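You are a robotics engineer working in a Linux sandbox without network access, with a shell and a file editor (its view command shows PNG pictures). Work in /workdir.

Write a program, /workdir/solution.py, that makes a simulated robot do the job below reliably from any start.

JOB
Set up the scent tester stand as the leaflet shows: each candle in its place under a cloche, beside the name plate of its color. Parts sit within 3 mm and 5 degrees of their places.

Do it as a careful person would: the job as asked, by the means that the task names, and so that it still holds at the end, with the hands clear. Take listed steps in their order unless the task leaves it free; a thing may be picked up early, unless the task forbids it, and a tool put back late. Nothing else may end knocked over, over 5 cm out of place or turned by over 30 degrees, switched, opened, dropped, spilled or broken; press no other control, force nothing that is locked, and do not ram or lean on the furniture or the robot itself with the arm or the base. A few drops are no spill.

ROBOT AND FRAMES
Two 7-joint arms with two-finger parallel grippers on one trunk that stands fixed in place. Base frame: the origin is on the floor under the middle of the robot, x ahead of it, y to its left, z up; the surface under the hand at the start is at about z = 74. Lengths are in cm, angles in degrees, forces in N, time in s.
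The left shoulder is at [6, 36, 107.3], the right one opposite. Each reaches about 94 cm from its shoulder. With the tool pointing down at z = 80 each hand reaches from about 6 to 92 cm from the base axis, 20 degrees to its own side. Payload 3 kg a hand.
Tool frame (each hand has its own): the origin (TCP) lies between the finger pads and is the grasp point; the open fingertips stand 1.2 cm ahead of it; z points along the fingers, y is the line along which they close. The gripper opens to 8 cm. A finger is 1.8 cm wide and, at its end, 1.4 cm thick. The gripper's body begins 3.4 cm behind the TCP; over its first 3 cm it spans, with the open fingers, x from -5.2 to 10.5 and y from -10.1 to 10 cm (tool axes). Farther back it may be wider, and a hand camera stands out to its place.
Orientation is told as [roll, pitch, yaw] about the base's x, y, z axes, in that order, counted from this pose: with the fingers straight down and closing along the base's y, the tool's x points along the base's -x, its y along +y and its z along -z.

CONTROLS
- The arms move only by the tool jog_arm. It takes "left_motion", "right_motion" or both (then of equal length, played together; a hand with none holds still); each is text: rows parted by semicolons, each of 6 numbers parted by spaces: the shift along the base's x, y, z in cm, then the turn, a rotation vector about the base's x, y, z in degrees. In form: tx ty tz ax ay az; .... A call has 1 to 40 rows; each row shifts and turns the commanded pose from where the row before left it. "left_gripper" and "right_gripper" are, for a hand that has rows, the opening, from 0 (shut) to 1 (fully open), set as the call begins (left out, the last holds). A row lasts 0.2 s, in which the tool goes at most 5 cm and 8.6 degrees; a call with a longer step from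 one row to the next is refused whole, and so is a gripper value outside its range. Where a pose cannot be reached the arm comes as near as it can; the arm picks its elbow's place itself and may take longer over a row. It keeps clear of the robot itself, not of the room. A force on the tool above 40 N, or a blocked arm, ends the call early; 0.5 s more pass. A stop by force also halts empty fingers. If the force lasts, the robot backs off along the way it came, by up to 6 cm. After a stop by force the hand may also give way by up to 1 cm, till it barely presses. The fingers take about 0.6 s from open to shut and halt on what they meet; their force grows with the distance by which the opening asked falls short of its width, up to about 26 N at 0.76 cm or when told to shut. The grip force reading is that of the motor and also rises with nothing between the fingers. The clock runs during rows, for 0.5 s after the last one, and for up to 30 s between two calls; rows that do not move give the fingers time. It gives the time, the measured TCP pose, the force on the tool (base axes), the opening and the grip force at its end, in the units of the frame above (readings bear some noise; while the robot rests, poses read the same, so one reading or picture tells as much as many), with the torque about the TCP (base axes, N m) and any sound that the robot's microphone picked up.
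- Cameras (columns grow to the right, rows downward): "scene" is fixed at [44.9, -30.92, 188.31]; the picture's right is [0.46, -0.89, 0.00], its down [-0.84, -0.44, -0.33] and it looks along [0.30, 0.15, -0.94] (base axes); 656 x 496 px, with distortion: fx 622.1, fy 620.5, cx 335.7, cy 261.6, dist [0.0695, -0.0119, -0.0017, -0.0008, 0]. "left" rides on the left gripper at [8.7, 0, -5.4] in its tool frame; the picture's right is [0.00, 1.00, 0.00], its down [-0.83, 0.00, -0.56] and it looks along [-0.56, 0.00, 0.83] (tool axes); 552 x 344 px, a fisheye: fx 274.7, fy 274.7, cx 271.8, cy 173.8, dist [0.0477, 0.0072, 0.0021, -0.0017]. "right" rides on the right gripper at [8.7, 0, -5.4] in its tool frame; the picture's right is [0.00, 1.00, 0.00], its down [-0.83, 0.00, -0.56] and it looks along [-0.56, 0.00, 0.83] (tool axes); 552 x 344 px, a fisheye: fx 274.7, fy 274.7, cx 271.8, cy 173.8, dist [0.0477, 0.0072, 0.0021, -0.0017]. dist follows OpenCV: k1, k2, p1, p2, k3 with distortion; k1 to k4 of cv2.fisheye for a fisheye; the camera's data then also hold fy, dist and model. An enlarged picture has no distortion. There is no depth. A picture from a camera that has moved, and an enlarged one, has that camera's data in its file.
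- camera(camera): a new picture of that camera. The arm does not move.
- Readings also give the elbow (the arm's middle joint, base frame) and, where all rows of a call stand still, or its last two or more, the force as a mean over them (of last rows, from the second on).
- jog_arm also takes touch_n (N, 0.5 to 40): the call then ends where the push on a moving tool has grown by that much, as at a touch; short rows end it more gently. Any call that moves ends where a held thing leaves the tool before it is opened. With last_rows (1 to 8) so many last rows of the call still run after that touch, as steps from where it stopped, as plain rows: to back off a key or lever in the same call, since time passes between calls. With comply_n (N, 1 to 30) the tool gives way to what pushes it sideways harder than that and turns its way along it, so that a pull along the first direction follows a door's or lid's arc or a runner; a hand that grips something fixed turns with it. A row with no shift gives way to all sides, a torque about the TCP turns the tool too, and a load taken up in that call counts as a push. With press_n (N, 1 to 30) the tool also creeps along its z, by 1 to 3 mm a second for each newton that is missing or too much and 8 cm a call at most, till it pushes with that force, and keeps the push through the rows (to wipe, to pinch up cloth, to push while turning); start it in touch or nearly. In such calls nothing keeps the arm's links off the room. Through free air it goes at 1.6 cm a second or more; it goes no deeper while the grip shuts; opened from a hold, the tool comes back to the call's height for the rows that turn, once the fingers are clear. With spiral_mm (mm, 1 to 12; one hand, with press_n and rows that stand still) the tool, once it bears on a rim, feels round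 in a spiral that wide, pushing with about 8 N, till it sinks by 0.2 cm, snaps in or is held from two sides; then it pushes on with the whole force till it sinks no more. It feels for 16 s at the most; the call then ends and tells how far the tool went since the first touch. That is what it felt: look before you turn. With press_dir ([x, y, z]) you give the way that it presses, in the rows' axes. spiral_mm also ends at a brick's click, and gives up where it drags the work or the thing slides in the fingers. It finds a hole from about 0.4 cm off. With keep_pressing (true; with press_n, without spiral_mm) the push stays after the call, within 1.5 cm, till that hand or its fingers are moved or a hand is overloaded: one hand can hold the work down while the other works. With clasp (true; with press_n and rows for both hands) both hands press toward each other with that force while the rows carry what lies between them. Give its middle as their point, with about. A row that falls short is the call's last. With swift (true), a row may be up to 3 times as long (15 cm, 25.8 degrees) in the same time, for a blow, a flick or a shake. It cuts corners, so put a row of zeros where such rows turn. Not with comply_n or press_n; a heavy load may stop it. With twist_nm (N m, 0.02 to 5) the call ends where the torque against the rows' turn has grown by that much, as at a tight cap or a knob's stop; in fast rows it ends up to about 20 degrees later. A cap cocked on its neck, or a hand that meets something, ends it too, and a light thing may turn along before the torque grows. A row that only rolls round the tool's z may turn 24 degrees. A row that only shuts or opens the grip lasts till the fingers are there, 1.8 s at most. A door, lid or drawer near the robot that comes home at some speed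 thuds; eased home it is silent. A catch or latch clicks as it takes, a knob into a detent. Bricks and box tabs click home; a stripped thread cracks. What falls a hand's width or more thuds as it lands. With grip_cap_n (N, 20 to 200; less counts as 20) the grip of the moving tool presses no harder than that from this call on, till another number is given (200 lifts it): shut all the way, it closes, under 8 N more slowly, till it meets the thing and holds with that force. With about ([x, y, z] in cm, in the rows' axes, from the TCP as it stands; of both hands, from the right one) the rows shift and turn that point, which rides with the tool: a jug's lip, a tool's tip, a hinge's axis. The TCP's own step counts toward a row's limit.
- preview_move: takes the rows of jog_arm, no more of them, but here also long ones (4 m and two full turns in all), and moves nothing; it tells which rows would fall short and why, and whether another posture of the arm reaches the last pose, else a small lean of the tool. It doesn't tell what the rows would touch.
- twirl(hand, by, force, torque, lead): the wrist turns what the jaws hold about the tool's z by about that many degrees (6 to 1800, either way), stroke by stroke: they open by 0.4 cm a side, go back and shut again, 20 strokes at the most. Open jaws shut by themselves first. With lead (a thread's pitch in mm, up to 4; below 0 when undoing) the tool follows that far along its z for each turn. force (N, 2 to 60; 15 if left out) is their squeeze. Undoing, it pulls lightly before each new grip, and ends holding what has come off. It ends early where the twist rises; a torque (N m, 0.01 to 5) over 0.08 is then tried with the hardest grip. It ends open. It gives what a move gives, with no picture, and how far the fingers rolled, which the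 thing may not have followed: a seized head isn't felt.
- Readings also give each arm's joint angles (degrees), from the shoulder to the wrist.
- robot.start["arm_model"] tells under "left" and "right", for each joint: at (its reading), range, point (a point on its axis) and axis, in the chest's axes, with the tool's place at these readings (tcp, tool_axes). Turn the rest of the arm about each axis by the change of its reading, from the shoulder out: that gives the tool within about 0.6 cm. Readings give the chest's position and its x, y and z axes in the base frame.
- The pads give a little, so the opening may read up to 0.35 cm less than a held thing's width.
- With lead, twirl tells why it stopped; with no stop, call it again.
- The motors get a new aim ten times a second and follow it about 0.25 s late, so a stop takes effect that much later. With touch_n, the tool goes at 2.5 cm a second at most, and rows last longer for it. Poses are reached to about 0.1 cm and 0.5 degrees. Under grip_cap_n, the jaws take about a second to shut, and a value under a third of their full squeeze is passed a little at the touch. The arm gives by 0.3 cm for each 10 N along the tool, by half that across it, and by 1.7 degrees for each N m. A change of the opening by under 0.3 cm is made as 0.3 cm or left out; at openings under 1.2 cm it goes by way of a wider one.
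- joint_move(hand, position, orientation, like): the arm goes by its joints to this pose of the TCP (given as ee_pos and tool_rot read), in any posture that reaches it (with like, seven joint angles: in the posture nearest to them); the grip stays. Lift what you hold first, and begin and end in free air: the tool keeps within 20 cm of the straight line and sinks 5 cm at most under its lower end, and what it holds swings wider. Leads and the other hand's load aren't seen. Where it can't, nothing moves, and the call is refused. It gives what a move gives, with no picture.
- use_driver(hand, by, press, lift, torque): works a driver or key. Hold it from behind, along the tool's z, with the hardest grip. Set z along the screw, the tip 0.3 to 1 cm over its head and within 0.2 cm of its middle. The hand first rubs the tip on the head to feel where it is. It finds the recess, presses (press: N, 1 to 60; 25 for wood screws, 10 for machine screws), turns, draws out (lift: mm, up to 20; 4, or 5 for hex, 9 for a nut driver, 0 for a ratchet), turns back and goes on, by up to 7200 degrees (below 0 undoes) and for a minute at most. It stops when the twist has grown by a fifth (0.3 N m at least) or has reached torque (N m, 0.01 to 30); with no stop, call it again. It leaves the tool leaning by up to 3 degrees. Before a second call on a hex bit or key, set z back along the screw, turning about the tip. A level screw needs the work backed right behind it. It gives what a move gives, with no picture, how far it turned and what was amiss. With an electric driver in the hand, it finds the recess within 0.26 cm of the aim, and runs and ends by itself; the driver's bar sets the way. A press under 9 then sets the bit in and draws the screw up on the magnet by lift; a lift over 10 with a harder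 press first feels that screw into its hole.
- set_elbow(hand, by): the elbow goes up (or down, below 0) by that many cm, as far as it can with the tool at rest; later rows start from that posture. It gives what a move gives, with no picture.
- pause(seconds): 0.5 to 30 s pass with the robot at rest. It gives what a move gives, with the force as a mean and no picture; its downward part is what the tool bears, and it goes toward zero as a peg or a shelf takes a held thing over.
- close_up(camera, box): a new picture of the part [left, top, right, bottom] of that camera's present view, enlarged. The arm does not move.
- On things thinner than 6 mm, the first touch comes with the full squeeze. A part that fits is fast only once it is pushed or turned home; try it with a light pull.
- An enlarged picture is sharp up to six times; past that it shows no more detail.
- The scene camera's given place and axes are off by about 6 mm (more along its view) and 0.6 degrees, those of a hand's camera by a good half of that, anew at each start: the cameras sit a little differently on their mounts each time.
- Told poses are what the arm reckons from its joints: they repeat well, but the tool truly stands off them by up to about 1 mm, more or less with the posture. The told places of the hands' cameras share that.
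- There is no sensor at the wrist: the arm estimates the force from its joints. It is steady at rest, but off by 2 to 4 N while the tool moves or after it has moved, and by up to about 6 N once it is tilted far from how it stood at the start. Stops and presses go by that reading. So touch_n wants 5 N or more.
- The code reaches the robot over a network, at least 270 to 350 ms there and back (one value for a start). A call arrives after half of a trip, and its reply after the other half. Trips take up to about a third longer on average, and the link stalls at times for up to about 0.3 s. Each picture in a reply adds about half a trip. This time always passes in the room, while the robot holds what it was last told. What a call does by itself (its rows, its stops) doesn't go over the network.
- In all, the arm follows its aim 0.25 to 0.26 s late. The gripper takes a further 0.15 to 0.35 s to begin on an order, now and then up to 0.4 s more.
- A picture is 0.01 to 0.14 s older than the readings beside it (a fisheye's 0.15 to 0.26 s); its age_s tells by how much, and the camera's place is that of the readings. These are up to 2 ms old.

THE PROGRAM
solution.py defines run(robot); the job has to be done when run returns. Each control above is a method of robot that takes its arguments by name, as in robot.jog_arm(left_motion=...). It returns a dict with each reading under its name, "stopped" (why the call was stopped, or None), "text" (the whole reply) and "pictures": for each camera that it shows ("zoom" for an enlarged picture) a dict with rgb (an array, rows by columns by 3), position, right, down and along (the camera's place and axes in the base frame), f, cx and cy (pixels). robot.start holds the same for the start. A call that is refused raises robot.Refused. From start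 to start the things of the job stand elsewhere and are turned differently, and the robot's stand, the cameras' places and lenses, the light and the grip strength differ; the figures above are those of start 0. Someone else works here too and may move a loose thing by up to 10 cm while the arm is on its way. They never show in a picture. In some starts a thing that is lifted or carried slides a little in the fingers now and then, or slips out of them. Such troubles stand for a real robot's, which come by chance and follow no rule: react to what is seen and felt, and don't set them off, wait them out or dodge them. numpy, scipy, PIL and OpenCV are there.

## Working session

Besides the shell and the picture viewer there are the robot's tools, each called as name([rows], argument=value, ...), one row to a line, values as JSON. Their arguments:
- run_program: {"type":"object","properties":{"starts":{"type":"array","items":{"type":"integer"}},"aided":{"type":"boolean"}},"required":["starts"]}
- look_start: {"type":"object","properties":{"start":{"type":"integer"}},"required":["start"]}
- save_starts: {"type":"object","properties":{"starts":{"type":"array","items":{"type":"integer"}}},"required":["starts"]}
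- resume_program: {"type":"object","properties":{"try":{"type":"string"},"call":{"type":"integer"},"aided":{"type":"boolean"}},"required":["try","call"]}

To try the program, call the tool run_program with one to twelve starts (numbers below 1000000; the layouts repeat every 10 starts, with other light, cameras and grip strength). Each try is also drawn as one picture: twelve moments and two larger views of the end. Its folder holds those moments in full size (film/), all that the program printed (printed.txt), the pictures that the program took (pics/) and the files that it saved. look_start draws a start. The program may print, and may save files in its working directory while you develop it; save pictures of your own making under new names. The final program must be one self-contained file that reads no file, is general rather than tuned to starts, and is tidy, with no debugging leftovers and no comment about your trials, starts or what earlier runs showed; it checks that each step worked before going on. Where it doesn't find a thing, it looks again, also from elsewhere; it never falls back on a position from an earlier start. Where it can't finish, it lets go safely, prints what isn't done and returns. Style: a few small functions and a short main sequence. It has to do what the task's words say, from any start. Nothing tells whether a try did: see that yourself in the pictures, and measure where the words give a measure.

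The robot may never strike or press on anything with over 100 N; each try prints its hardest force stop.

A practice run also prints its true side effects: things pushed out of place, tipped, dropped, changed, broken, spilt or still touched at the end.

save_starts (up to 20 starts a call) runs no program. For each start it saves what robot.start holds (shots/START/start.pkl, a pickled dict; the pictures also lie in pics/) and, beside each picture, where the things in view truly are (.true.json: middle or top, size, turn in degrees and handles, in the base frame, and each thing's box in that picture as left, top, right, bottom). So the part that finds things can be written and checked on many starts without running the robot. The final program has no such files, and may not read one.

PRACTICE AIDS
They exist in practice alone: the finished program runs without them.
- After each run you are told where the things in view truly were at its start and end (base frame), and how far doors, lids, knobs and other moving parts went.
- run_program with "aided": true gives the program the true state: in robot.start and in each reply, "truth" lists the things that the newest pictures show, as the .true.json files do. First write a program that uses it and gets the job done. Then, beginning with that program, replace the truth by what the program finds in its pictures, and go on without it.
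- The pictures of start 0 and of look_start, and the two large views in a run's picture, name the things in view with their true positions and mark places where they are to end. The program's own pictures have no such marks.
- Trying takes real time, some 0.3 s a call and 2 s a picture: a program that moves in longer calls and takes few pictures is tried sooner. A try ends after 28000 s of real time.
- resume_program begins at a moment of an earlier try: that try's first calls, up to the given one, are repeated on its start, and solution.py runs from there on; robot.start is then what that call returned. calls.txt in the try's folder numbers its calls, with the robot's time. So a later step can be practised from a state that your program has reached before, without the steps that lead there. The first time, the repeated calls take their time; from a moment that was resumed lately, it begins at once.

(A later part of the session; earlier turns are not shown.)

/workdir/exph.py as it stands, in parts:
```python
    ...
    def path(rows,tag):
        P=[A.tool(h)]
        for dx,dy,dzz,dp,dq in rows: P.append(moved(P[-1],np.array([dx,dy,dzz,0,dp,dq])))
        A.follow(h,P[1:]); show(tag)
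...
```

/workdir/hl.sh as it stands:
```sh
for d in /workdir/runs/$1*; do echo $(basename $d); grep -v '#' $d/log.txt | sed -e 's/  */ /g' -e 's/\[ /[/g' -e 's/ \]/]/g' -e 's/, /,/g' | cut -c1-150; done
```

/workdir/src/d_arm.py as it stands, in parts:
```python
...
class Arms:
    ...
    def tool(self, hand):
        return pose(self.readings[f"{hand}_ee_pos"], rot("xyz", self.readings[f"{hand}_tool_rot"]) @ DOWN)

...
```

```bash
cd /workdir && cat src/e_bench.py src/f_plan.py
```

```text
# ---------------------------------------------------------------- knowing what stands where

HOME = {"left": aimed((48, 50, 108)), "right": aimed((48, -60, 108))}
STATIONS = {"left": (44, 24, 4, -15), "right": (-14, -33, -52, -71)}
OTHER = {"left": "right", "right": "left"}
COLOURS = ("green", "purple", "pink", "yellow")

# How far a pose may be off: shifts along and turns about its own axes.
LOOSE = np.array([0.5, 0.5, 0.03, 0.1, 0.1, 3])
RACKED = np.array([0.4, 0.4, 0.05, 0.3, 0.3, 3])
HELD = np.array([0.4, 0.1, 0.4, 1.2, 4, 1])
STAND = np.array([0.15, 0.15, 0.08, 0, 0, 0.3])
PLAY = np.array([0.03, 0.03, 0.02, 0.15, 0.15, 0.1])
MOUNT = np.array([0.3, 0.3, 0.4, 0.4, 0.4, 0.4])
SLOP = np.array([0.06, 0.06, 0.06, 0.06, 0.06, 0.06])
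SEEN = 0.35  # a part is there if this share of its edges is


class Trouble(Exception):
    pass


def viewing(target, yaw, pitch, distance):
    """The tool pose whose camera looks at a point."""
    T = aimed(target, yaw, pitch)
    return shifted(T, -T[:3, :3] @ (distance * GAZE + CAMERA))


class Bench(Arms):
    def __init__(self, robot):
        super().__init__(robot)
        self.table = 74.0
        self.parts = []  # all that has been found
        self.stand = []  # the base and the parts in place on it

    def around(self, *without):
        return [Part("table", pose(self.table * UP))] + [part for part in self.parts if part not in without]

    def way(self, hand, T, load=None):
        """Stops on the way to a pose: up, across above everything, and down."""
        here = self.tool(hand)
        points = gripper(8.0)[1][:, :3] if load is None else apply(inv(here), load.points())
        ends = [shifted(P, max(self.table + 22.5 - min(apply(P, points)[:, 2].min(), P[2, 3] - 2), 0) * UP)
                for P in (here, T)]
        return [*ends, T]

    def travel(self, hand, T, load=None, **options):
        if not self.glide(hand, *self.way(hand, T, load), pace=4.5 if load is None else 2.5, **options):
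            raise Trouble(f"the {hand} hand was held up on its way")

    def go_home(self, hand):
        if norm(between(self.tool(hand), HOME[hand])) > 2:
            self.travel(hand, HOME[hand])

    def visit(self, hand, T, **options):
        self.go_home(OTHER[hand])
        self.travel(hand, drawn_in(hand, T), **options)
        return self.look(hand)

    def overview(self, near=None):
        """Pictures from a row of places over the table, or from those near a point."""
        return [self.visit(hand, aimed((58, y, 106)), gap=8) for hand in HANDS for y in STATIONS[hand]
                if near is None or abs(y - near[1]) < 30]

    def circle(self, hand, target):
        """Pictures of a point from several sides."""
        turn = 1 if hand == "right" else -1
        return [self.visit(hand, viewing(target, yaw * turn, pitch, 32), gap=8)
                for yaw, pitch in ((-25, -15), (25, -25), (80, -10), (30, 18))]

    def refit(self, part, views, reach=1.2):
        """Fits a part that stands by itself, and gives the share of its edges that is seen."""
        cameras = [view.T for view in views]
        freedoms = [([part], RACKED if part.kind in FOOT else LOOSE)] + [([view], SLOP) for view in views]
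        share = fit(freedoms, [part], views, self.around(part), reach)[part]
        for view, T in zip(views, cameras):
            view.T = T
        return share

    def find(self, part, views, near=None):
        """Searches the views for a part, and takes the likeliest pose if its edges are there."""
        others, best = [p for p in self.parts if p is not part and "rack" not in p.kind], (0, part.T)
        for T, score in islice(search(part, views, self.table, others, near), 2):
            for turn in (0, 180) if part.kind == "base" else (0,):
                part.T = T @ flat(0, 0, 0, turn)
                share = self.refit(part, sorted(views, key=lambda view: norm(view.T[:3, 3] - T[:3, 3]))[:6])
                if share > SEEN and score > 0.15 and share * score > best[0]:
                    best = (share * score, part.T)
        part.T = best[1]
        return best[0] > 0

    def find_again(self, part):
        """Looks for a part round its last place, then from other sides, then all over the table."""
        near = part.T[:3, 3] * [1, 1, 0] + self.table * UP
        views = self.overview(near)
        if not self.find(part, views, near):
            views += self.circle("left" if near[1] > 0 else "right", near)
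            if not self.find(part, views, near) and not self.find(part, views + self.overview()):
                raise Trouble(f"the {part.name} is not to be seen")

    def add(self, part, views):
        """Finds a part for the first time; if need be with more pictures, which are added to the views."""
        for hand, y in (("right", -45), ("left", 20), ("right", -15), (None, None)):
            if self.find(part, views):
                self.parts.append(part)
                return part
            if hand:
                views += self.circle(hand, np.array([72, y, self.table + 4]))
        raise Trouble(f"no {part.name} is to be seen")

    def calibrate(self, base, views):
        """Learns from pictures of the base how the cameras sit on the hands, and how high the table is."""
        for hand in HANDS[::-1]:
            views += self.circle(hand, base.T[:3, 3])
        mine = [[view for view in views if view.hand == hand] for hand in HANDS]
        fit([([base], np.array([0.5, 0.5, 0.2, 0, 0, 1]))] + [(group, MOUNT) for group in mine], [base], views, reach=1.5)
        self.mount = {hand: inv(group[0].told) @ group[0].T for hand, group in zip(HANDS, mine)}
        self.table = base.T[2, 3]

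    def survey(self):
        """Finds the whole kit, and the racks that hold some of it."""
        views = self.overview()
        self.stand = [self.add(Part("base"), views)]
        self.calibrate(self.stand[0], views)
        for kind, colour in [("tier", None)] * 2 + list(product(["candle"], COLOURS)):
            self.add(Part(kind, colour=colour), views)
        for kind, colours in (("header", [None]), ("side", [None] * 2), ("plate", COLOURS)):
            racked = [self.add(Part(kind, colour=colour), views) for colour in colours]
            middle = np.mean([part.T for part in racked], 0)
            self.parts.append(Part(f"{kind} rack", flat(*middle[:2, 3], self.table, yaw_of(middle))))
        for kind in ["cup"] + ["cloche"] * 4:
            self.add(Part(kind), views)

    def kit(self, kind, colour=None):
        return [part for part in self.parts if (part.kind, part.colour) == (kind, colour) and part not in self.stand]

    def viewpoint(self, hand, part, tools):
        """Where a hand sees most of a part, from another side than the other hand, which is to take these poses."""
        worker = np.concatenate([arm_balls(OTHER[hand], T, 8) for T in tools])
        worker = worker[worker[:, 3] > 0.5][::2]
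        points, solids = part.points(), Solids(self.around())
        screens = Solids(self.around(part) + [self.part(OTHER[hand], tools[0])])
        target, options = points.mean(0), []
        for yaw, pitch, distance in product(range(-120, 121, 20), (10, 25, 40), (25, 33)):
            T = viewing(target, yaw, pitch, distance)
            if reaches(hand, T):
                eye = apply(T, CAMERA)
                across = norm(np.cross(unit(eye - target), unit(apply(tools[0], CAMERA) - target)))
                options.append((np.mean(~screens.hide(eye, points)) * (0.6 + across) - distance / 80, T))
        for _, T in sorted(options, key=lambda option: -option[0]):
            stops = self.way(hand, T)
            passed = [arm_balls(hand, P, 8) for P in [T, *blend(*stops[:2], (1, 0.75, 0.5, 0.25))]]
            if all(solids.room(balls).min() > 2.5 and apart(balls[::2], worker) > 3 for balls in passed):
                return T
        raise Trouble(f"the {hand} hand has no view of the {part.name}")

    def measure(self, part, hand, supports=(), spread=HELD):
        """Fits a part at a hand, and with the other hand's help the parts of the stand that are to bear it."""
        views, tool = [self.look(hand)], self.tool(hand)
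        freedoms = [([part], spread, tool)]
        if supports:
            near = part.points()
            views.append(self.look(OTHER[hand], np.concatenate([near + step for step in np.r_[np.eye(3), -np.eye(3)] * 4])))
            freedoms += [(self.stand, STAND, self.stand[0].T)] + [([view], SLOP) for view in views]
            freedoms += [([support], PLAY) for support in supports if support.kind != "base"]
        fitted = [part, *supports]
        return fit(freedoms, fitted, views, self.around(*fitted), 1.5)


# ---------------------------------------------------------------- choosing grips and places

# A hold: the tool's yaw on the part, the width between the pads, their x and y, and the height of the fingertips.
Hold = namedtuple("Hold", "yaw width x y tips cost drop", defaults=(0, 0))
HOLDS = {
    "side": [Hold(90, 0.9, 0, y, 7, (1.7 - y) / 2) for y in (1.7, 0.3)],
    "tier": [Hold(0, 5.8, x, 0, 0.2, abs(x) / 5) for x in (0, -2, 2, -4, 4)],
    "header": [Hold(yaw, 0.6, 0, 0, tips, cost) for yaw in (0, 180) for tips, cost in ((2.4, 0), (3.2, 1))],
    "plate": [Hold(yaw, 0.3, 0, 0, 2.5) for yaw in (0, 180)] + [Hold(90, 4.4, 0, 0, 2.4), Hold(90, 4.4, 0, 0, 3.45, 3, 0.7)],
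    "candle": [Hold(0, 3.8, 0, 0, 0.8)],
    "cloche": [Hold(0, 1.54, 0, 0, 5.05)],
    "cup": [Hold(0, 3.6, 0, 0, 1.2)],
}
Plan = namedtuple("Plan", "cost hand hold gap grip start end")  # start and end are turns of the part, in its own axes


def turns(part):
    """The turns that leave a part looking the same."""
    return [flat(0, 0, 0, yaw) for yaw in range(0, 360, 15 if part.round else 180 if part.kind == "tier" else 360)]


def tilts():
    """A header beyond reach is pinched askew, and rights itself between the pads as it leaves its rack."""
    return [pose(3.45 * UP) @ pose(axes=rot("x", angle)) @ pose(-3.45 * UP) for angle in range(20, 35, 2)]


def backed(T, distance):
    return T @ pose(-distance * UP)


def strain(hand, T, gap, solids):
    """What it costs to bring a hand to a pose along its fingers and to leave upward; inf if it can't be done."""
    if not reaches(hand, T, 0.1):
        return np.inf
    room = np.inf
    for P in [T, *(backed(T, d) for d in (2, 6, 12)), shifted(T, 4 * UP), shifted(T, 10 * UP), shifted(backed(T, 12), 6 * UP)]:
        room = np.minimum(room, solids.room(arm_balls(hand, drawn_in(hand, P), gap)))
        if room.min() < 0.04:
            return np.inf
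    return (np.maximum(1.2 - room, 0) ** 2).sum() + wrist_turn(hand, T) / 300 + (not reaches(hand, T, 0.7))


def plan_move(bench, part, start, end, without=()):
    """The easiest way to take a part from one pose to another, or None."""
    racked = part.kind == "header" and start[0, 3] > 88
    others, best = bench.around(part, *without), None
    for hand, hold, pitch in product(HANDS, HOLDS[part.kind], (0, 10, -10, 18, -18, 25, -25, 30, 35)):
        height = hold.tips + 1.2 * np.cos(np.radians(pitch)) + 0.9 * abs(np.sin(np.radians(pitch)))
        grip, gap = aimed((hold.x, hold.y, height), hold.yaw, pitch), max(hold.width + 0.8, 3 if racked else 2)
        cost, chosen = hold.cost + abs(pitch) / 50, []
        for T, options in ((shifted(end, hold.drop * UP), turns(part)), (start, tilts() if racked else turns(part))):
            if best and cost > best.cost or cost == np.inf:
                break
            solids = Solids(others + [Part(part.kind, T)])
            costs = [strain(hand, T @ turn @ grip, gap, solids) + 10 * (1 - turn[2, 2]) for turn in options]
            cost, chosen = cost + min(costs), [options[np.argmin(costs)]] + chosen
        if cost < (best.cost if best else np.inf):
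            best = Plan(cost, hand, hold, gap, grip, *chosen)
    return best


def free_places(bench, part, keep_off=()):
    """Poses on the table with room all round for a part, the nearest first."""
    middle, solids = bench.stand[0].T[1, 3], Solids([*bench.around(part)[1:], *keep_off])
    places = []
    for x, y, yaw in product(range(59, 80, 3), np.arange(-58, 56, 2) + middle, (0,) if part.round else (0, 180, -90)):
        T = flat(x, y, bench.table, yaw)
        points = part.points(T)[::3]
        room = solids.distance(points).min()
        if room > 2 and points[:, 0].min() > 56 and np.abs(points[:, 1] - middle).max() < 62:
            places.append((norm(T[:2, 3] - part.T[:2, 3]) - 10 * min(room, 6), T))
    return [T for _, T in sorted(places, key=lambda place: place[0])]
```

```bash
cd /workdir && cat src/g_job.py exph.py build.py devlog.py
```

```text
# ---------------------------------------------------------------- handling

ENTRY = {"side": 1.0, "tier": 1.4, "header": 3.3, "plate": 0.8, "candle": 0.5, "cloche": 2.5, "cup": 0.6}  # depth of seat
PUSH = {"side": 12, "tier": 12, "header": 12}  # force that ends a descent, if not the gentle one
GENTLE = 8


def error(part, goal):
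    """How far any point of a part is from where it belongs."""
    if part.round:
        return norm(apply(part.T, [0 * UP, 3 * UP]) - apply(goal, [0 * UP, 3 * UP])).max()
    return norm(part.points() - part.points(goal)).max()


def holds(bench, hand, width):
    return max(width - 0.5, 0.08) < bench.gap(hand) < width + 0.5


def pick(bench, part, plan):
    """Looks at a part, takes it and lifts it. Gives False, with empty hands, if it is not where it was."""
    hand, before = plan.hand, part.T
    view = bench.visit(hand, backed(part.T @ plan.start @ plan.grip, 12), gap=plan.gap,
                       grip_cap_n=200 if part.kind in ("side", "tier") else 20)
    if bench.refit(part, [view]) < SEEN:
        part.T = before
        bench.find_again(part)
    if error(part, before) > 1:
        return False
    T = part.T @ plan.start @ plan.grip
    if not (bench.glide(hand, backed(T, 4), pace=1.5) and bench.glide(hand, T, pace=0.4, touch_n=GENTLE)):
        raise Trouble(f"the fingers met something at the {part.name}")
    if bench.set_gap(hand, 0) < max(plan.hold.width - 0.5, 0.08):
        raise Trouble(f"the fingers missed the {part.name}")
    grip = inv(part.T @ plan.start) @ bench.tool(hand)
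    bench.glide(hand, shifted(T, 3 * UP), shifted(T, 8 * UP), pace=1)
    part.T = bench.tool(hand) @ inv(grip)
    if not holds(bench, hand, plan.hold.width) or bench.measure(part, hand)[part] < SEEN:
        raise Trouble(f"the {part.name} did not come along")
    return True


def carry(bench, part, hand, goal, far=False, **options):
    """Moves a hand so that its part comes to a pose."""
    grip = inv(part.T) @ bench.tool(hand)
    try:
        return bench.travel(hand, drawn_in(hand, goal @ grip), part) if far else bench.glide(hand, goal @ grip, **options)
    finally:
        part.T = bench.tool(hand) @ inv(grip)


def release(bench, plan):
    bench.set_gap(plan.hand, plan.gap)
    tool = bench.tool(plan.hand)
    bench.glide(plan.hand, backed(tool, 3), backed(tool, 10), pace=1)


def set_down(bench, part, plan, place):
    """Stands the held part on the table."""
    hand, goal = plan.hand, place @ plan.end
    carry(bench, part, hand, shifted(goal, 4 * UP), far=True)
    if not holds(bench, hand, plan.hold.width) or bench.measure(part, hand)[part] < SEEN:
        raise Trouble(f"the {part.name} was lost on the way")
    carry(bench, part, hand, shifted(goal, 1 * UP), pace=1)
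    carry(bench, part, hand, shifted(goal, -0.2 * UP), pace=0.1, touch_n=GENTLE)
    release(bench, plan)
    part.T = goal


def insert(bench, part, plan, seat, supports):
    """Brings the held part over its seat, lines it up by both cameras, lowers it and lets go once it is home."""
    hand, entry = plan.hand, ENTRY[part.kind]

    def goal(height=0.0):
        return shifted(seat() @ plan.end, height * UP)

    def measure(spread=HELD):
        shares = bench.measure(part, hand, supports, spread)
        if shares[part] < SEEN or spread is HELD and not holds(bench, hand, plan.hold.width):
            raise Trouble(f"the {part.name} is lost")

    carry(bench, part, hand, shifted(goal(entry + 2.5), -0.8 * seat()[:3, 1]), far=True)
    tool = goal() @ inv(part.T) @ bench.tool(hand)
    tools = [tool, bench.tool(hand), backed(tool, 10)]
    bench.travel(OTHER[hand], bench.viewpoint(OTHER[hand], Part(part.kind, goal(entry / 2)), tools), gap=8)
    for _ in range(4):
        for _ in range(4):
            measure()
            if error(part, goal(entry + 0.4)) < 0.2:
                break
            carry(bench, part, hand, goal(entry + 0.4), pace=0.5, touch_n=GENTLE)
        carry(bench, part, hand, goal(entry + 0.3), pace=0.2)
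        carry(bench, part, hand, goal(plan.hold.drop or -0.15), pace=0.15, touch_n=PUSH.get(part.kind, GENTLE))
        measure()
        if error(part, goal(plan.hold.drop)) < 0.3:
            break
        carry(bench, part, hand, shifted(part.T, (entry + 0.6) * UP), pace=0.5)
    else:
        raise Trouble(f"the {part.name} does not go home")
    release(bench, plan)
    part.T = goal()
    measure(HELD / 2)
    if error(part, goal()) > 0.3:
        raise Trouble(f"the {part.name} does not sit right")


def put_aside(bench, part, keep_off=(), then=None):
    """Moves a part to a free place on the table; if asked, to one from where it can be taken on to a pose."""
    def step():
        for place in free_places(bench, part, keep_off)[:60:3]:
            plan = plan_move(bench, part, part.T, place)
            if plan and (then is None or plan_move(bench, part, place, then)):
                return pick(bench, part, plan) and (set_down(bench, part, plan, place) or True)
        raise Trouble(f"there is no way to move the {part.name}")
    persist(bench, part, step)


def install(bench, part, seat, supports):
    """Puts a part in its seat, which is a function of the supports as they stand."""
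    def step():
        plan = plan_move(bench, part, part.T, seat())
        if plan is None:
            return put_aside(bench, part, then=seat())
        return pick(bench, part, plan) and (insert(bench, part, plan, seat, supports) or True)
    persist(bench, part, step)
    bench.stand.append(part)
    return part


def persist(bench, part, step):
    for _ in range(5):
        if step():
            return
    raise Trouble(f"the {part.name} could not be moved")


def slide_base(bench, base):
    """Clears the way and draws the base, by its round well, square to the robot and near enough for both arms."""
    def sweep(y):
        near, square = flat(66.8, y, bench.table, yaw_of(base.T)), flat(66.8, y, bench.table, -90)
        return [moved(A, between(A, B) * share) for A, B in ((base.T, near), (near, square))
                for share in np.linspace(0, 1, int(norm(between(A, B)) / 0.8) + 2)[1:]]

    def in_way(poses):
        swept = Solids([Part("base", T) for T in poses])
        return [p for p in bench.around(base)[1:] if swept.distance(p.points()).min() < (1 if p.round else 0.4)]

    poses = min((sweep(base.T[1, 3] + dy) for dy in (0, -1, 1, -2, 2, -3)),
                key=lambda poses: sum(1 if p.round else 99 for p in in_way(poses)))
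    for part in in_way(poses):
        put_aside(bench, part, [Part("base", T) for T in [base.T, *poses[::4], poses[-1]]])
    solids = Solids(bench.around(base))
    hooks = [(hand, aimed(WELL + [0, 0, 1.4], yaw)) for hand in HANDS for yaw in range(0, 360, 30)]
    hand, hook = min(hooks, key=lambda h: sum(strain(h[0], T @ h[1], 1, solids) for T in (base.T, poses[len(poses) // 2], poses[-1])))
    bench.refit(base, [bench.visit(hand, backed(base.T @ hook, 15), gap=0, grip_cap_n=200)])
    if not (bench.glide(hand, backed(base.T @ hook, 3)) and bench.glide(hand, base.T @ hook, pace=0.2, touch_n=GENTLE)):
        raise Trouble("the fingers missed the base's well")
    bench.set_gap(hand, 2)
    bench.follow(hand, [T @ hook for T in sweep(poses[-1][1, 3])])
    base.T = bench.tool(hand) @ inv(hook)
    base.T = flat(*base.T[:2, 3], bench.table, yaw_of(base.T))
    bench.set_gap(hand, 0)
    bench.glide(hand, backed(bench.tool(hand), 4), pace=1)
    if bench.refit(base, [bench.visit(hand, viewing(base.T[:3, 3], 0, 0, 30), gap=8)], 2) < SEEN or error(base, poses[-1]) > 1:
        raise Trouble("the base did not follow")


# ---------------------------------------------------------------- the job


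def on(support, place):
    return lambda: support.T @ pose(place)


def across(sides, place):
    """A seat that spans the same place on the left and on the right side."""
    def seat():
        left, right = (apply(side.T, place) for side in sides)
        return flat(*(left + right) / 2, np.degrees(np.arctan2(*(right - left)[1::-1])))
    return seat


def assemble(bench):
    bench.survey()
    base, header = bench.stand[0], bench.kit("header")[0]
    slide_base(bench, base)
    put_aside(bench, header)  # once the sides stand, the arm can't get at the header's rack
    sides = [install(bench, side, on(base, GROOVE * [x, 1, 1]), [base])
             for x, side in zip((-1, 1), sorted(bench.kit("side"), key=lambda part: -part.T[1, 3]))]
    lower, upper = (install(bench, tier, across(sides, step), [base, *sides]) for tier, step in zip(bench.kit("tier"), STEPS))
    install(bench, header, across(sides, NOTCH), [upper, *sides])
    places = {"green": (lower, 1), "purple": (lower, -1), "pink": (upper, 1), "yellow": (upper, -1)}
    for kind, place in (("plate", SLOT), ("candle", DISH)):
        for colour, (tier, x) in places.items():
            install(bench, bench.kit(kind, colour)[0], on(tier, place * [x, 1, 1]), [base, tier])
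    for tier, x in places.values():
        cloche = min(bench.kit("cloche"), key=lambda part: norm(part.T[:3, 3] - base.T[:3, 3]))
        install(bench, cloche, on(tier, (DISH[0] * x, 0, 1.2)), [base, tier])
    install(bench, bench.kit("cup")[0], on(base, WELL), [base, lower])


def run(robot):
    bench = Bench(robot)
    try:
        assemble(bench)
        print("The stand is set up.")
    except Trouble as trouble:
        print(f"Not finished: {trouble}.")
    for hand in HANDS:
        bench.go_home(hand)

def run(robot):
    A=Arms(robot); h='right'; tr=robot.start['truth']; tr=tr['things'] if isinstance(tr,dict) else tr
    y0=[t for t in tr if 'header' in t['name']][0]['centre'][1]
    rng=np.random.default_rng(int(robot.start['pictures']['scene']['rgb'].sum()))
    roll,psi,dz,push,cap,lift,oy,by=35,14,2.55,0.05,20,1.0,0,-.07
    pad=np.array([(a,0,b) for a in np.linspace(-.9,.9,19) for b in np.linspace(-.7,1.2,20)])
    for t in np.arange(5,45,.5):
        R=rot('z',-psi)@rot('y',-t)@rot('x',roll)@rot('z',-90)@DOWN; Y=rot('z',-psi)@rot('y',-t); q=pad@R.T; yt=Y[:,0]; g=1.5
        corner=q[q[:,2].argmin()]
        for _ in range(4): g=(.6+q[:,0].max()-q[q[:,2]-corner[2]+g*yt[2]<=dz][:,0].min())/yt[0]
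        T=pose((90.6+push-q[:,0].max()+g/2*yt[0],y0+oy,79.2-dz-corner[2]+g/2*yt[2]),R)
        if norm(joints(h,T)[1]-SHOULDER[h])<71.55: break
    print(' var',y0,t,roll,psi,dz,push,cap,lift,oy,by,round(g,2))
    def side(r,q):
        v=View(h,r['pictures'][h],screens=[A.part(h)]); p=Part('header',pose(q['centre'],rot('z',q['yaw']+90)@rot('y',-q['tilt'])@rot('z',-90))@pose(-2.3*UP)); rk=Part('header rack',flat(90.9,y0,74.2,-90))
        fit([([p],np.array([.1,.1,.2,1,2,.3]),p.T@pose(3*UP)),([v],MOUNT/2)],[p,rk],[v],reach=.8); return apply(p.T,[[-13.5,0,0],[13.5,0,0]])[:,2].round(1).tolist()
    def show(tag):
        r=robot.camera(camera=h); q=r['truth']; q=q['things'] if isinstance(q,dict) else q; q=[x for x in q if 'header' in x['name']]
        P=A.tool(h); up=P[:3,:3]@R.T@Y[:,2]
        print(' ',tag,(P[:3,3]-T[:3,3]).round(2),np.array(A.readings[h+'_contact_force']),A.gap(h),q and (q[0]['centre'],q[0]['tilt'],q[0]['yaw'],q[0]['foot_top_z'],side(r,q[0]),round(float(2.3-((P[:3,3]+P[:3,:3]@R.T@corner)-q[0]['centre'])@up),2)),(A.readings['stopped'] or '')[30:60])
    def path(rows,tag):
        P=[A.tool(h)]
        for dx,dy,dzz,dp,dq in rows: P.append(moved(P[-1],np.array([dx,dy,dzz,0,dp,dq])))
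        A.follow(h,P[1:]); show(tag)
    A.glide(h,shifted(backed(T,12),12*UP),shifted(T,4*UP-[1.5,0,0]),gap=g+1.2,grip_cap_n=int(cap)); A.glide(h,T,pace=.5); A.follow(h,[A.tool(h)],0); show('shut')
    path([(.03,by,lift/2,0,0),(.03,0,lift/2,0,0)],'lift'); path([(-.4,0,.25,1,0.5)]*4,'lean'); path([(-.7,0,.8,1,2)]*3,'out')
"""build.py [final] | [stop=N] [resume=RUNDIR:STEP]  (STEP = number of steps done)"""
import sys,glob,pickle,base64
a=dict(x.split('=') for x in sys.argv[1:] if '=' in x)
s=''.join(open(f).read() for f in sorted(glob.glob('/workdir/src/*.py')))
if 'final' not in sys.argv:
    s+=open('/workdir/devlog.py').read()+f"_STOP={a.get('stop',999)}\n"
    if 'resume' in a:
        r,k=a['resume'].split(':'); d=glob.glob(f'/workdir/runs/{r}*')[0]; ck=pickle.load(open(d+'/dev.pkl','rb'))['ck'][:int(k)]
        s+=f"_RESUME=_pk.loads(_b64.b64decode({base64.b64encode(pickle.dumps(ck))!r}))\n"; print(d,'call',ck[-1]['n'])
    else: s+="_RESUME=None\n"
    if 'extra' in a: s+=open(a['extra']).read()
open('/workdir/solution.py','w').write(s); compile(s,'s','exec')


# ======================= DEV ONLY
import pickle as _pk, time as _tm, base64 as _b64, traceback as _tb
np.set_printoptions(precision=2, suppress=True, linewidth=200)
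_print = print; _LOG = open('log.txt', 'w', buffering=1)
def print(*a):
    _print(*a, file=_LOG)
    if _D.loud and not str(a[0]).startswith((' ', 'add', 'plan', '===', 'table')): _print(*a)
class _D: loud = True; n = 0; truth = []; ck = []; fits = []; depth = 0; step = 0; bench = None
def _tp(T): return np.r_[T[:3, 3], Rotation.from_matrix(T[:3, :3]).as_euler('xyz', degrees=True)]
class _Robot:
    def __init__(s, r):
        s.r = r; s.start = r.start; s.Refused = r.Refused
        if _RESUME:
            _D.n = _RESUME[-1]['n']; a, b = s.camera(camera='left'), s.camera(camera='right')
            s.start = {**r.start, **b, 'pictures': {**a['pictures'], **b['pictures']}}
    def __getattr__(s, k):
        def f(**a):
            out = getattr(s.r, k)(**a); _D.n += 1
            for p in out.get('pictures', {}).values(): p['call'] = _D.n
            if out.get('truth'): _D.truth = out['truth']
            if k == 'jog_arm' and _D.verbose:
                h = 'left' if 'left_motion' in a else 'right'
                if a.get('touch_n') or a.get(h + '_gripper') == 0: print(f'    #{_D.n} jog {h[0]}', out[h + '_ee_pos'], 'F', out[h + '_contact_force'], 'gap', out[h + '_finger_gap'], out[h + '_gripper_force'])
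            if out.get('stopped'):
                h = 'left' if 'left_motion' in a else 'right'
                print(f'   #{_D.n} STOP', str(out['stopped'])[:90], out[h + '_ee_pos'], out[h + '_contact_force'])
            return out
        return f
def _vs_truth(part):
    things = _D.truth['things'] if isinstance(_D.truth, dict) else _D.truth
    key = {'side': 'stepped', 'header': 'header'}.get(part.kind, part.kind)
    ts = [t for t in things if key in t['name'] and (not part.colour or part.colour in t['name'])]
    if not ts: return ''
    c = apply(part.T, [0, 0, ts[0]['size'][2] / 2]); t = min(ts, key=lambda t: norm(c - t['centre']))
    if norm(c - t['centre']) > 15: return ''
    return f" dT={c - t['centre']} dyaw={0 if part.round else (yaw_of(part.T) - t['yaw'] + 90) % 180 - 90:.1f} tilt={t['tilt']}"
def _lite(p): return (p.kind, p.colour, p.T.copy(), p.shape.solids if p.kind == 'hand' else None)
_fit = fit
def fit(freedoms, parts, views, others=(), reach=1.0):
    rec = dict(n=_D.n, parts=[_lite(p) for p in parts], others=[_lite(p) for p in others], reach=reach,
               views=[(v.hand, {k: x for k, x in v.lens.items() if k != 'rgb'}, v.T.copy(), [_lite(p) for p in v.screens]) for v in views],
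               freedoms=[([('p', parts.index(t)) if t in parts else ('v', views.index(t)) for t in f[0] if t in parts or t in views], *[np.array(x) for x in f[1:]]) for f in freedoms])
    out = _fit(freedoms, parts, views, others, reach)
    rec.update(after=[p.T.copy() for p in parts], vafter=[v.T.copy() for v in views], share=[out[p] for p in parts]); _D.fits.append(rec)
    return out
def _wrap(owner, name, after=None, before=None):
    f = getattr(owner, name) if owner else globals()[name]
    def g(*a, **k):
        c = before(*a, **k) if before else None
        r = f(*a, **k)
        if after: after(r, c, *a, **k)
        return r
    setattr(owner, name, g) if owner else globals().__setitem__(name, g)
def _log_measure(r, T0, b, part, hand, *a, **k):
    print(f'  #{_D.n} f{len(_D.fits) - 1} measure {part.name} at {_tp(part.T)} moved {between(T0, part.T)} sh', ' '.join(f'{v:.2f}' for v in r.values()), f'gap {b.gap(hand)}' + _vs_truth(part))
def _log_refit(r, T0, b, part, views, *a, **k):
    if len(views) < 3: print(f'  #{_D.n} f{len(_D.fits) - 1} refit {part.name} at {_tp(part.T)} moved {between(T0, part.T)[[0, 1, 5]]} sh {r:.2f}' + _vs_truth(part))
    else: _D.last = getattr(_D, 'last', []) + [round(float(r), 2)]
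def _log_add(r, c, b, part, views):
    print(f'add {part.name} {_tp(part.T)} {_D.last} nv={len(views)}' + _vs_truth(part)); _D.last = []
def _log_plan(r, t0, b, part, start, end, *a, **k):
    print(f'plan {part.name} ->{end[:3, 3]}', r and f'{r.hand} cost {r.cost:.2f} {tuple(round(float(x), 2) for x in r.hold)} tool0 {bearing(start @ r.start @ r.grip)} tool1 {bearing(end @ r.end @ r.grip)}', f'{_tm.process_time() - t0:.1f}s')
def _log_error(r, c, part, goal):
    if _D.verbose: print(f'      err {r:.2f} {between(goal, part.T)}')
_D.verbose = True
_wrap(Bench, 'measure', _log_measure, lambda b, part, *a, **k: part.T.copy())
_wrap(Bench, 'refit', _log_refit, lambda b, part, *a, **k: part.T.copy())
_wrap(Bench, 'add', _log_add)
_wrap(Bench, 'calibrate', lambda r, c, b, *a: print('table', round(b.table, 2), [_tp(m) for m in b.mount.values()]))
_wrap(None, 'plan_move', _log_plan, lambda *a, **k: _tm.process_time())
_wrap(None, 'error', _log_error)
def _save():
    _pk.dump(dict(ck=_D.ck, fits=_D.fits), open('dev.pkl', 'wb'))
def _state(b): return dict(parts=[_lite(p)[:3] for p in b.parts], stand=[b.parts.index(p) for p in b.stand], mount=dict(b.mount), table=b.table, n=_D.n)
def _top(owner, name):
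    f = getattr(owner, name) if owner else globals()[name]
    def g(b, *a, **k):
        if _D.depth: return f(b, *a, **k)
        i = _D.step; _D.step += 1
        if _RESUME and i < len(_RESUME):
            if i == 0:
                s = _RESUME[-1]; b.parts = [Part(kd, T, c) for kd, c, T in s['parts']]; b.stand = [b.parts[0]]; b.mount = s['mount']; b.table = s['table']
            b.stand[:] = [b.parts[j] for j in _RESUME[i]['stand']]; _D.ck.append(_RESUME[i])
            return b.stand[-1]
        if i >= _STOP: raise SystemExit
        _D.depth += 1
        print(f'=== step {i} {name} {a[0].name if a else ""} call {_D.n} t={b.readings["t"]:.0f} cpu={_tm.process_time():.0f}')
        try: r = f(b, *a, **k)
        finally: _D.depth -= 1
        _D.ck.append(_state(b))
        return r
    setattr(owner, name, g) if owner else globals().__setitem__(name, g)
for _o, _n in ((Bench, 'survey'), (None, 'slide_base'), (None, 'put_aside'), (None, 'install')): _top(_o, _n)
_run = run
def run(robot):
    try: _run(_Robot(robot))
    except SystemExit: pass
    except Exception: print(_tb.format_exc()[-700:])
    finally: _save(); print('checkpoints', [c['n'] for c in _D.ck], f'cpu={_tm.process_time():.0f}')
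```

View /workdir/start0/pics/000_scene.png

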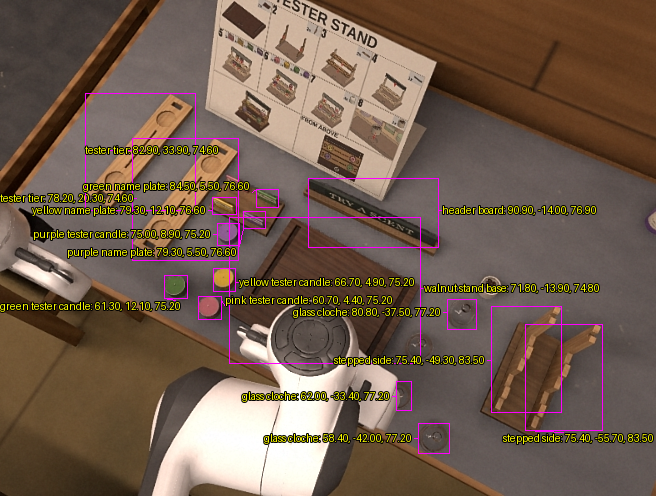

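```bash
cd /workdir && ls runs | tail -50; sh hl.sh 026; cat dv.py; cat lg.sh; cat shots/1/pics/000_scene.true.json | head -c 2500; nproc
```

```text
017_start101
017_start102
017_start103
017_start108
017_start109
018_start100
018_start101
018_start102
018_start103
018_start105
018_start106
018_start109
019_start1
019_start101
019_start102
019_start105
019_start106
019_start111
019_start12
019_start2
019_start5
019_start6
020_start101
021_start107
022_start121
022_start122
022_start125
022_start126
023_start131
023_start132
023_start135
023_start136
023_start141
023_start142
024_start131
024_start132
024_start135
024_start136
024_start141
024_start142
025_start131
025_start132
025_start135
025_start136
025_start141
025_start142
026_start131
026_start132
026_start141
026_start142
026_start131
 var -9.0 29.5 35 14 2.55 0.05 20 1.0 0 -0.07 1.94
 shut [-0.24 0.06 -0.15] [-10.2 -2.4 2.8] 1.56 ([90.8,-9.0,76.9],4,-90.0,[74.6,79.2],[74.6,74.5],2.45) 
 lift [-0.34 0.1 0.53] [-9.6 -0.2 -4.6] 1.47 ([90.7,-9.0,77.5],6,-90.0,[75.1,79.8],[75.3,75.1],2.38) 
 lean [-1.38 -0.06 1.92] [1.1 1. -1.4] 0.0 ([92.4,-9.3,76.1],90,-108.0,[75.8,76.4],[76.0,76.0],-1.34) the held thing left the tool;
 out [-3.5 -0.03 4.3] [0.8 1.5 1.1] 0.0 ([92.4,-9.3,76.1],90,-108.0,[75.8,76.4],[76.0,76.0],-4.31) 
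026_start132
 var -9.0 29.5 35 14 2.55 0.05 20 1.0 0 -0.07 1.94
 shut [-0.24 0.06 -0.12] [-11.6 -1. 1.7] 1.54 ([90.8,-9.0,76.9],5,-90.0,[74.6,79.2],[74.5,74.5],2.43) 
 lift [-0.23 0.01 0.6] [-10.3 -1.3 -4.2] 1.53 ([90.8,-9.0,77.5],4,-90.0,[75.2,79.8],[75.3,75.1],2.33) 
 lean [-1.52 -0.07 2.03] [0.3 0.6 -0.9] 0.55 ([90.3,-9.1,78.2],26,-102.0,[75.9,80.5],[76.1,76.1],1.31) 
 out [-3.67 -0.07 4.41] [1.1 0. -0.5] 0.55 ([88.1,-9.0,80.6],23,-96.0,[78.1,83.0],[78.4,78.6],1.35) 
026_start141
 var -9.0 29.5 35 14 2.55 0.05 20 1.0 0 -0.07 1.94
 shut [-0.25 0.08 -0.] [-10.1 -4. 2.6] 1.54 ([90.8,-9.0,76.9],4,-90.0,[74.6,79.2],[74.6,74.5],2.31) 
 lift [-0.29 0.07 0.72] [-10.1 -1.5 -2.9] 1.51 ([90.8,-9.0,77.4],5,-90.0,[75.1,79.8],[75.1,75.0],2.1) 
 lean [-1.09 -0.07 1.77] [0.5 -1.2 -1.1] 0.57 ([90.7,-9.2,78.1],27,-103.0,[75.8,80.4],[76.1,76.0],1.46) the held thing left the tool;
 out [-3.21 -0.05 4.15] [1.9 -3. -0.5] 0.57 ([88.5,-9.1,80.5],24,-97.0,[78.1,82.8],[78.3,78.4],1.51) 
026_start142
 var -9.0 29.5 35 14 2.55 0.05 20 1.0 0 -0.07 1.94
 shut [-0.3 -0.02 -0.15] [-10.3 0.2 2.5] 1.47 ([90.7,-9.0,76.9],6,-90.0,[74.6,79.2],[74.5,74.4],2.48) 
 lift [-0.34 -0.02 -0.13] [1.2 3.6 -17.] 1.42 ([90.7,-9.0,76.9],6,-90.0,[74.6,79.2],[74.5,74.6],2.44) 
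 lean [-1.42 -0.16 1.9] [1.1 1.8 -0.6] 0.56 ([90.5,-9.2,78.0],26,-102.0,[75.8,80.2],[76.0,75.9],1.21) the held thing left the tool;
 out [-3.48 -0.15 4.29] [2.2 1.3 -2.] 0.56 ([88.3,-9.1,80.3],23,-96.0,[78.0,82.7],[78.2,78.2],1.18) 
"""dev helpers"""
import pickle, json, glob, time, sys
import numpy as np, cv2
for f in sorted(glob.glob('/workdir/src/*.py')): exec(compile(open(f).read(),f,'exec'),globals())
import vt
np.set_printoptions(precision=3,suppress=True,linewidth=160)
def draw(view,parts,others=(),k=2,gain=1.5,box=None):
    im=np.clip(cv2.resize(view.lens['rgb'][:,:,::-1],None,fx=k,fy=k,interpolation=cv2.INTER_CUBIC)*float(gain),0,255).astype(np.uint8)
    S=Solids([*parts,*others,*view.screens])
    for p in parts:
        pc=outline(p,view.T[:3,3])
        if not len(pc): continue
        pc=pc[~S.hide(view.T[:3,3],pc.mean(1))]
        pc=np.stack([pc[:,0]*.8+pc[:,1]*.2,pc[:,0]*.2+pc[:,1]*.8],1)
        for a,b in np.clip((view.project(pc)+.5)*k-.5,-9999,9999):
            cv2.line(im,tuple((a*16).astype(int)),tuple((b*16).astype(int)),(255,255,0),1,cv2.LINE_AA,4)
    if box: im=im[box[1]*k:box[3]*k,box[0]*k:box[2]*k]
    return im
def truth(n): return json.load(open(glob.glob(f'/workdir/shots/{n%10}/pics/*scene.true.json')[0]))
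def tp(T): return np.r_[T[:3,3],Rotation.from_matrix(T[:3,:3]).as_euler('xyz',degrees=True)]
def ortho(v,T,O,U,V,ur,vr,s=60,gain=1.5,step=1):
    u=np.arange(ur[0],ur[1],1/s); w=np.arange(vr[1],vr[0],-1/s)
    P=apply(T,np.array(O,float)+u[None,:,None]*np.array(U,float)+w[:,None,None]*np.array(V,float))
    m=v.project(P).astype(np.float32)
    im=cv2.remap(v.lens['rgb'][:,:,::-1].copy(),m[...,0],m[...,1],cv2.INTER_CUBIC)
    im=np.clip(im*float(gain),0,255).astype(np.uint8)
    for a in np.arange(np.ceil(ur[0]),ur[1],step):
        x=int(round((a-ur[0])*s)); cv2.putText(im,f'{a:g}',(x-5,12),0,0.4,(0,255,255),1)
        for b in np.arange(np.ceil(vr[0]),vr[1],step):
            y=int(round((vr[1]-b)*s)); cv2.drawMarker(im,(x,y),(255,255,0),cv2.MARKER_CROSS,4,1)
    for b in np.arange(np.ceil(vr[0]),vr[1],step): cv2.putText(im,f'{b:g}',(0,int((vr[1]-b)*s)+4),0,0.4,(0,255,255),1)
    return im
def tpart(n,name,kind,k=0):
    t=[t for t in truth(n)['things'] if name in t['name']][k]
    return Part(kind,flat(*t['centre'][:2],t['foot_top_z'][0]-.08,t['yaw']))
def dimfit(make,p0,sig,cases,reach=.4,iters=4,slop=(.06,.06,.06,.05,.05,.05)):
    """cases: list of (parts[(part,spread)], views, others). shape params fitted jointly; returns params"""
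    p=np.array(p0,float)
    for it in range(iters):
        sh=make(p); d=[]
        for k in range(len(p)):
            q=p.copy(); q[k]+=1e-4; s2=make(q)
            d.append((np.r_[s2.pieces.mean(1),s2.skin[0]]-np.r_[sh.pieces.mean(1),sh.skin[0]])/1e-4)
        d=np.array(d); mids=np.r_[sh.pieces.mean(1),sh.skin[0]]
        cols=len(p)+sum(6*len(c[0])+6*len(c[1]) for c in cases); rows=[]; at=len(p); upd=[]
        for parts,views,others in cases:
            for part,_ in parts: part.shape=sh
            pa={part:at+6*i for i,(part,_) in enumerate(parts)}; at+=6*len(parts)
            upd+=[(part,pa[part],np.array(s)) for part,s in parts]
            for v in views:
                S=Solids([*[a for a,_ in parts],*others,*v.screens])
                for part,spread in parts:
                    m,a,o,s=find_edges(v,part,S,reach)
                    if not len(m): continue
                    J=np.zeros((len(m),cols)); T=part.T
                    idx=norm(apply(inv(T),m)[:,None]-mids).argmin(1)
                    J[:,:len(p)]=(d[:,idx]*(a@T[:3,:3])).sum(-1).T*sig
                    for TT,k,sp in((T,pa[part],np.array(spread)),(v.T,at,-np.array(slop))):
                        J[:,k:k+6]=np.c_[a@TT[:3,:3],np.radians(np.cross(m-TT[:3,3],a))@TT[:3,:3]]*sp
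                    rows.append((J,o,s))
                upd.append((v,at,np.array(slop))); at+=6
        step,sup=best_step(*map(np.concatenate,zip(*rows)),np.zeros(cols),reach,1)
        p+=step[:len(p)]*sig
        for t,k,sp in upd:
            if it==iters-1 or isinstance(t,Part): t.T=t.T@twist(step[k:k+6]*sp)
        print(p,round(sup.mean(),2))
    return p
d=$(ls -d /workdir/runs/$1* | head -1); grep -v '^add' $d/log.txt | grep -v 'None [0-9.]*s$' | sed -e 's/  */ /g' -e 's/\[ /[/g' -e 's/ \]/]/g' | cut -c1-210
{"time_s": 0.0, "things": [{"name": "walnut stand base", "centre": [75.7, -10.0, 74.8], "size": [28.0, 22.4, 1.6], "yaw": -89.0, "tilt": 0, "foot_top_z": [74.0, 75.6], "box": [263, 238, 433, 386]}, {"name": "stepped side", "centre": [75.4, -44.3, 83.5], "size": [0.9, 16.0, 18.0], "yaw": -90.0, "tilt": 0, "foot_top_z": [74.5, 92.5], "box": [502, 307, 561, 413]}, {"name": "stepped side", "centre": [75.4, -50.7, 83.5], "size": [0.9, 16.0, 18.0], "yaw": -90.0, "tilt": 0, "foot_top_z": [74.5, 92.5], "box": [537, 321, 600, 426]}, {"name": "tester tier", "centre": [72.4, 25.2, 74.6], "size": [27.0, 5.8, 1.2], "yaw": 2.0, "tilt": 0, "foot_top_z": [74.0, 75.2], "box": [142, 204, 225, 328]}, {"name": "tester tier", "centre": [81.9, 43.3, 74.6], "size": [27.0, 5.8, 1.2], "yaw": 32.0, "tilt": 0, "foot_top_z": [74.0, 75.2], "box": [111, 141, 148, 251]}, {"name": "header board", "centre": [90.9, -9.0, 76.9], "size": [27.0, 0.6, 4.6], "yaw": -90.0, "tilt": 0, "foot_top_z": [74.6, 79.2], "box": [310, 212, 435, 264]}, {"name": "purple tester candle", "centre": [74.9, 17.1, 75.2], "size": [3.8, 3.8, 2.4], "yaw": -79.0, "tilt": 0, "foot_top_z": [74.0, 76.4], "box": [215, 255, 235, 277]}, {"name": "glass cloche", "centre": [59.2, -27.6, 77.2], "size": [4.9, 4.9, 6.5], "yaw":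 176.0, "tilt": 0, "foot_top_z": [74.0, 80.5], "box": [399, 405, 420, 434]}, {"name": "purple name plate", "centre": [79.3, 10.5, 76.6], "size": [4.4, 0.3, 4.0], "yaw": -90.0, "tilt": 0, "foot_top_z": [74.6, 78.6], "box": [252, 247, 273, 262]}, {"name": "green tester candle", "centre": [69.0, 17.4, 75.2], "size": [3.8, 3.8, 2.4], "yaw": -178.0, "tilt": 0, "foot_top_z": [74.0, 76.4], "box": [201, 280, 222, 301]}, {"name": "glass cloche", "centre": [62.8, -35.5, 77.2], "size": [4.9, 4.9, 6.5], "yaw": -49.0, "tilt": 0, "foot_top_z": [74.0, 80.5], "box": [439, 402, 468, 432]}, {"name": "green name plate", "centre": [84.5, 10.5, 76.6], "size": [4.4, 0.3, 4.0], "yaw": -90.0, "tilt": 0, "foot_top_z": [74.6, 78.6], "box": [262, 227, 283, 241]}, {"name": "yellow tester candle", "centre": [71.1, 8.6, 75.2], "size": [3.8, 3.8, 2.4], "yaw": -44.0, "tilt": 0, "foot_top_z": [74.0, 76.4], "box": [245, 286, 266, 306]}, {"name": "glass cloche", "centre": [85.9, -30.6, 77.2], "size": [4.9, 4.9, 6.5], "yaw": -108.0, "tilt": 0, "foot_top_z": [74.0, 80.5], "box": [450, 284, 477, 311]}, {"name": "yellow name plate", "centre": [79.3, 17.1, 76.6], "size": [4.4, 0.3, 4.0], "yaw": -90.0, "tilt": 0, "foot_top_z": [74.6, 78.6], "box"2
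```

```bash
cd /workdir && python - <<'E'
s=open('exph.py').read()
s=s.replace("=35,14,2.55,0.05,20,1.0,0,-.07","=35,14,2.55,0.15,20,1.1,0,-.07")
s=s.replace("path([(-.4,0,.25,1,0.5)]*4,'lean'); path([(-.7,0,.8,1,2)]*3,'out')","path([(-.4,0,0,.6,2.8)]*5,'lean'); path([(-.55,0,.85,0,0)]*3,'out')")
s=s.replace("""        P=[A.tool(h)]
        for dx""","""        P=[A.tool(h)]
        for dx""")
open('exph.py','w').write(s)
E
python build.py extra=exph.py; tail -3 exph.py | cut -c1-300
```

```text
        A.follow(h,P[1:]); show(tag)
    A.glide(h,shifted(backed(T,12),12*UP),shifted(T,4*UP-[1.5,0,0]),gap=g+1.2,grip_cap_n=int(cap)); A.glide(h,T,pace=.5); A.follow(h,[A.tool(h)],0); show('shut')
    path([(.03,by,lift/2,0,0),(.03,0,lift/2,0,0)],'lift'); path([(-.4,0,0,.6,2.8)]*5,'lean'); path([(-.55,0,.85,0,0)]*3,'out')
```

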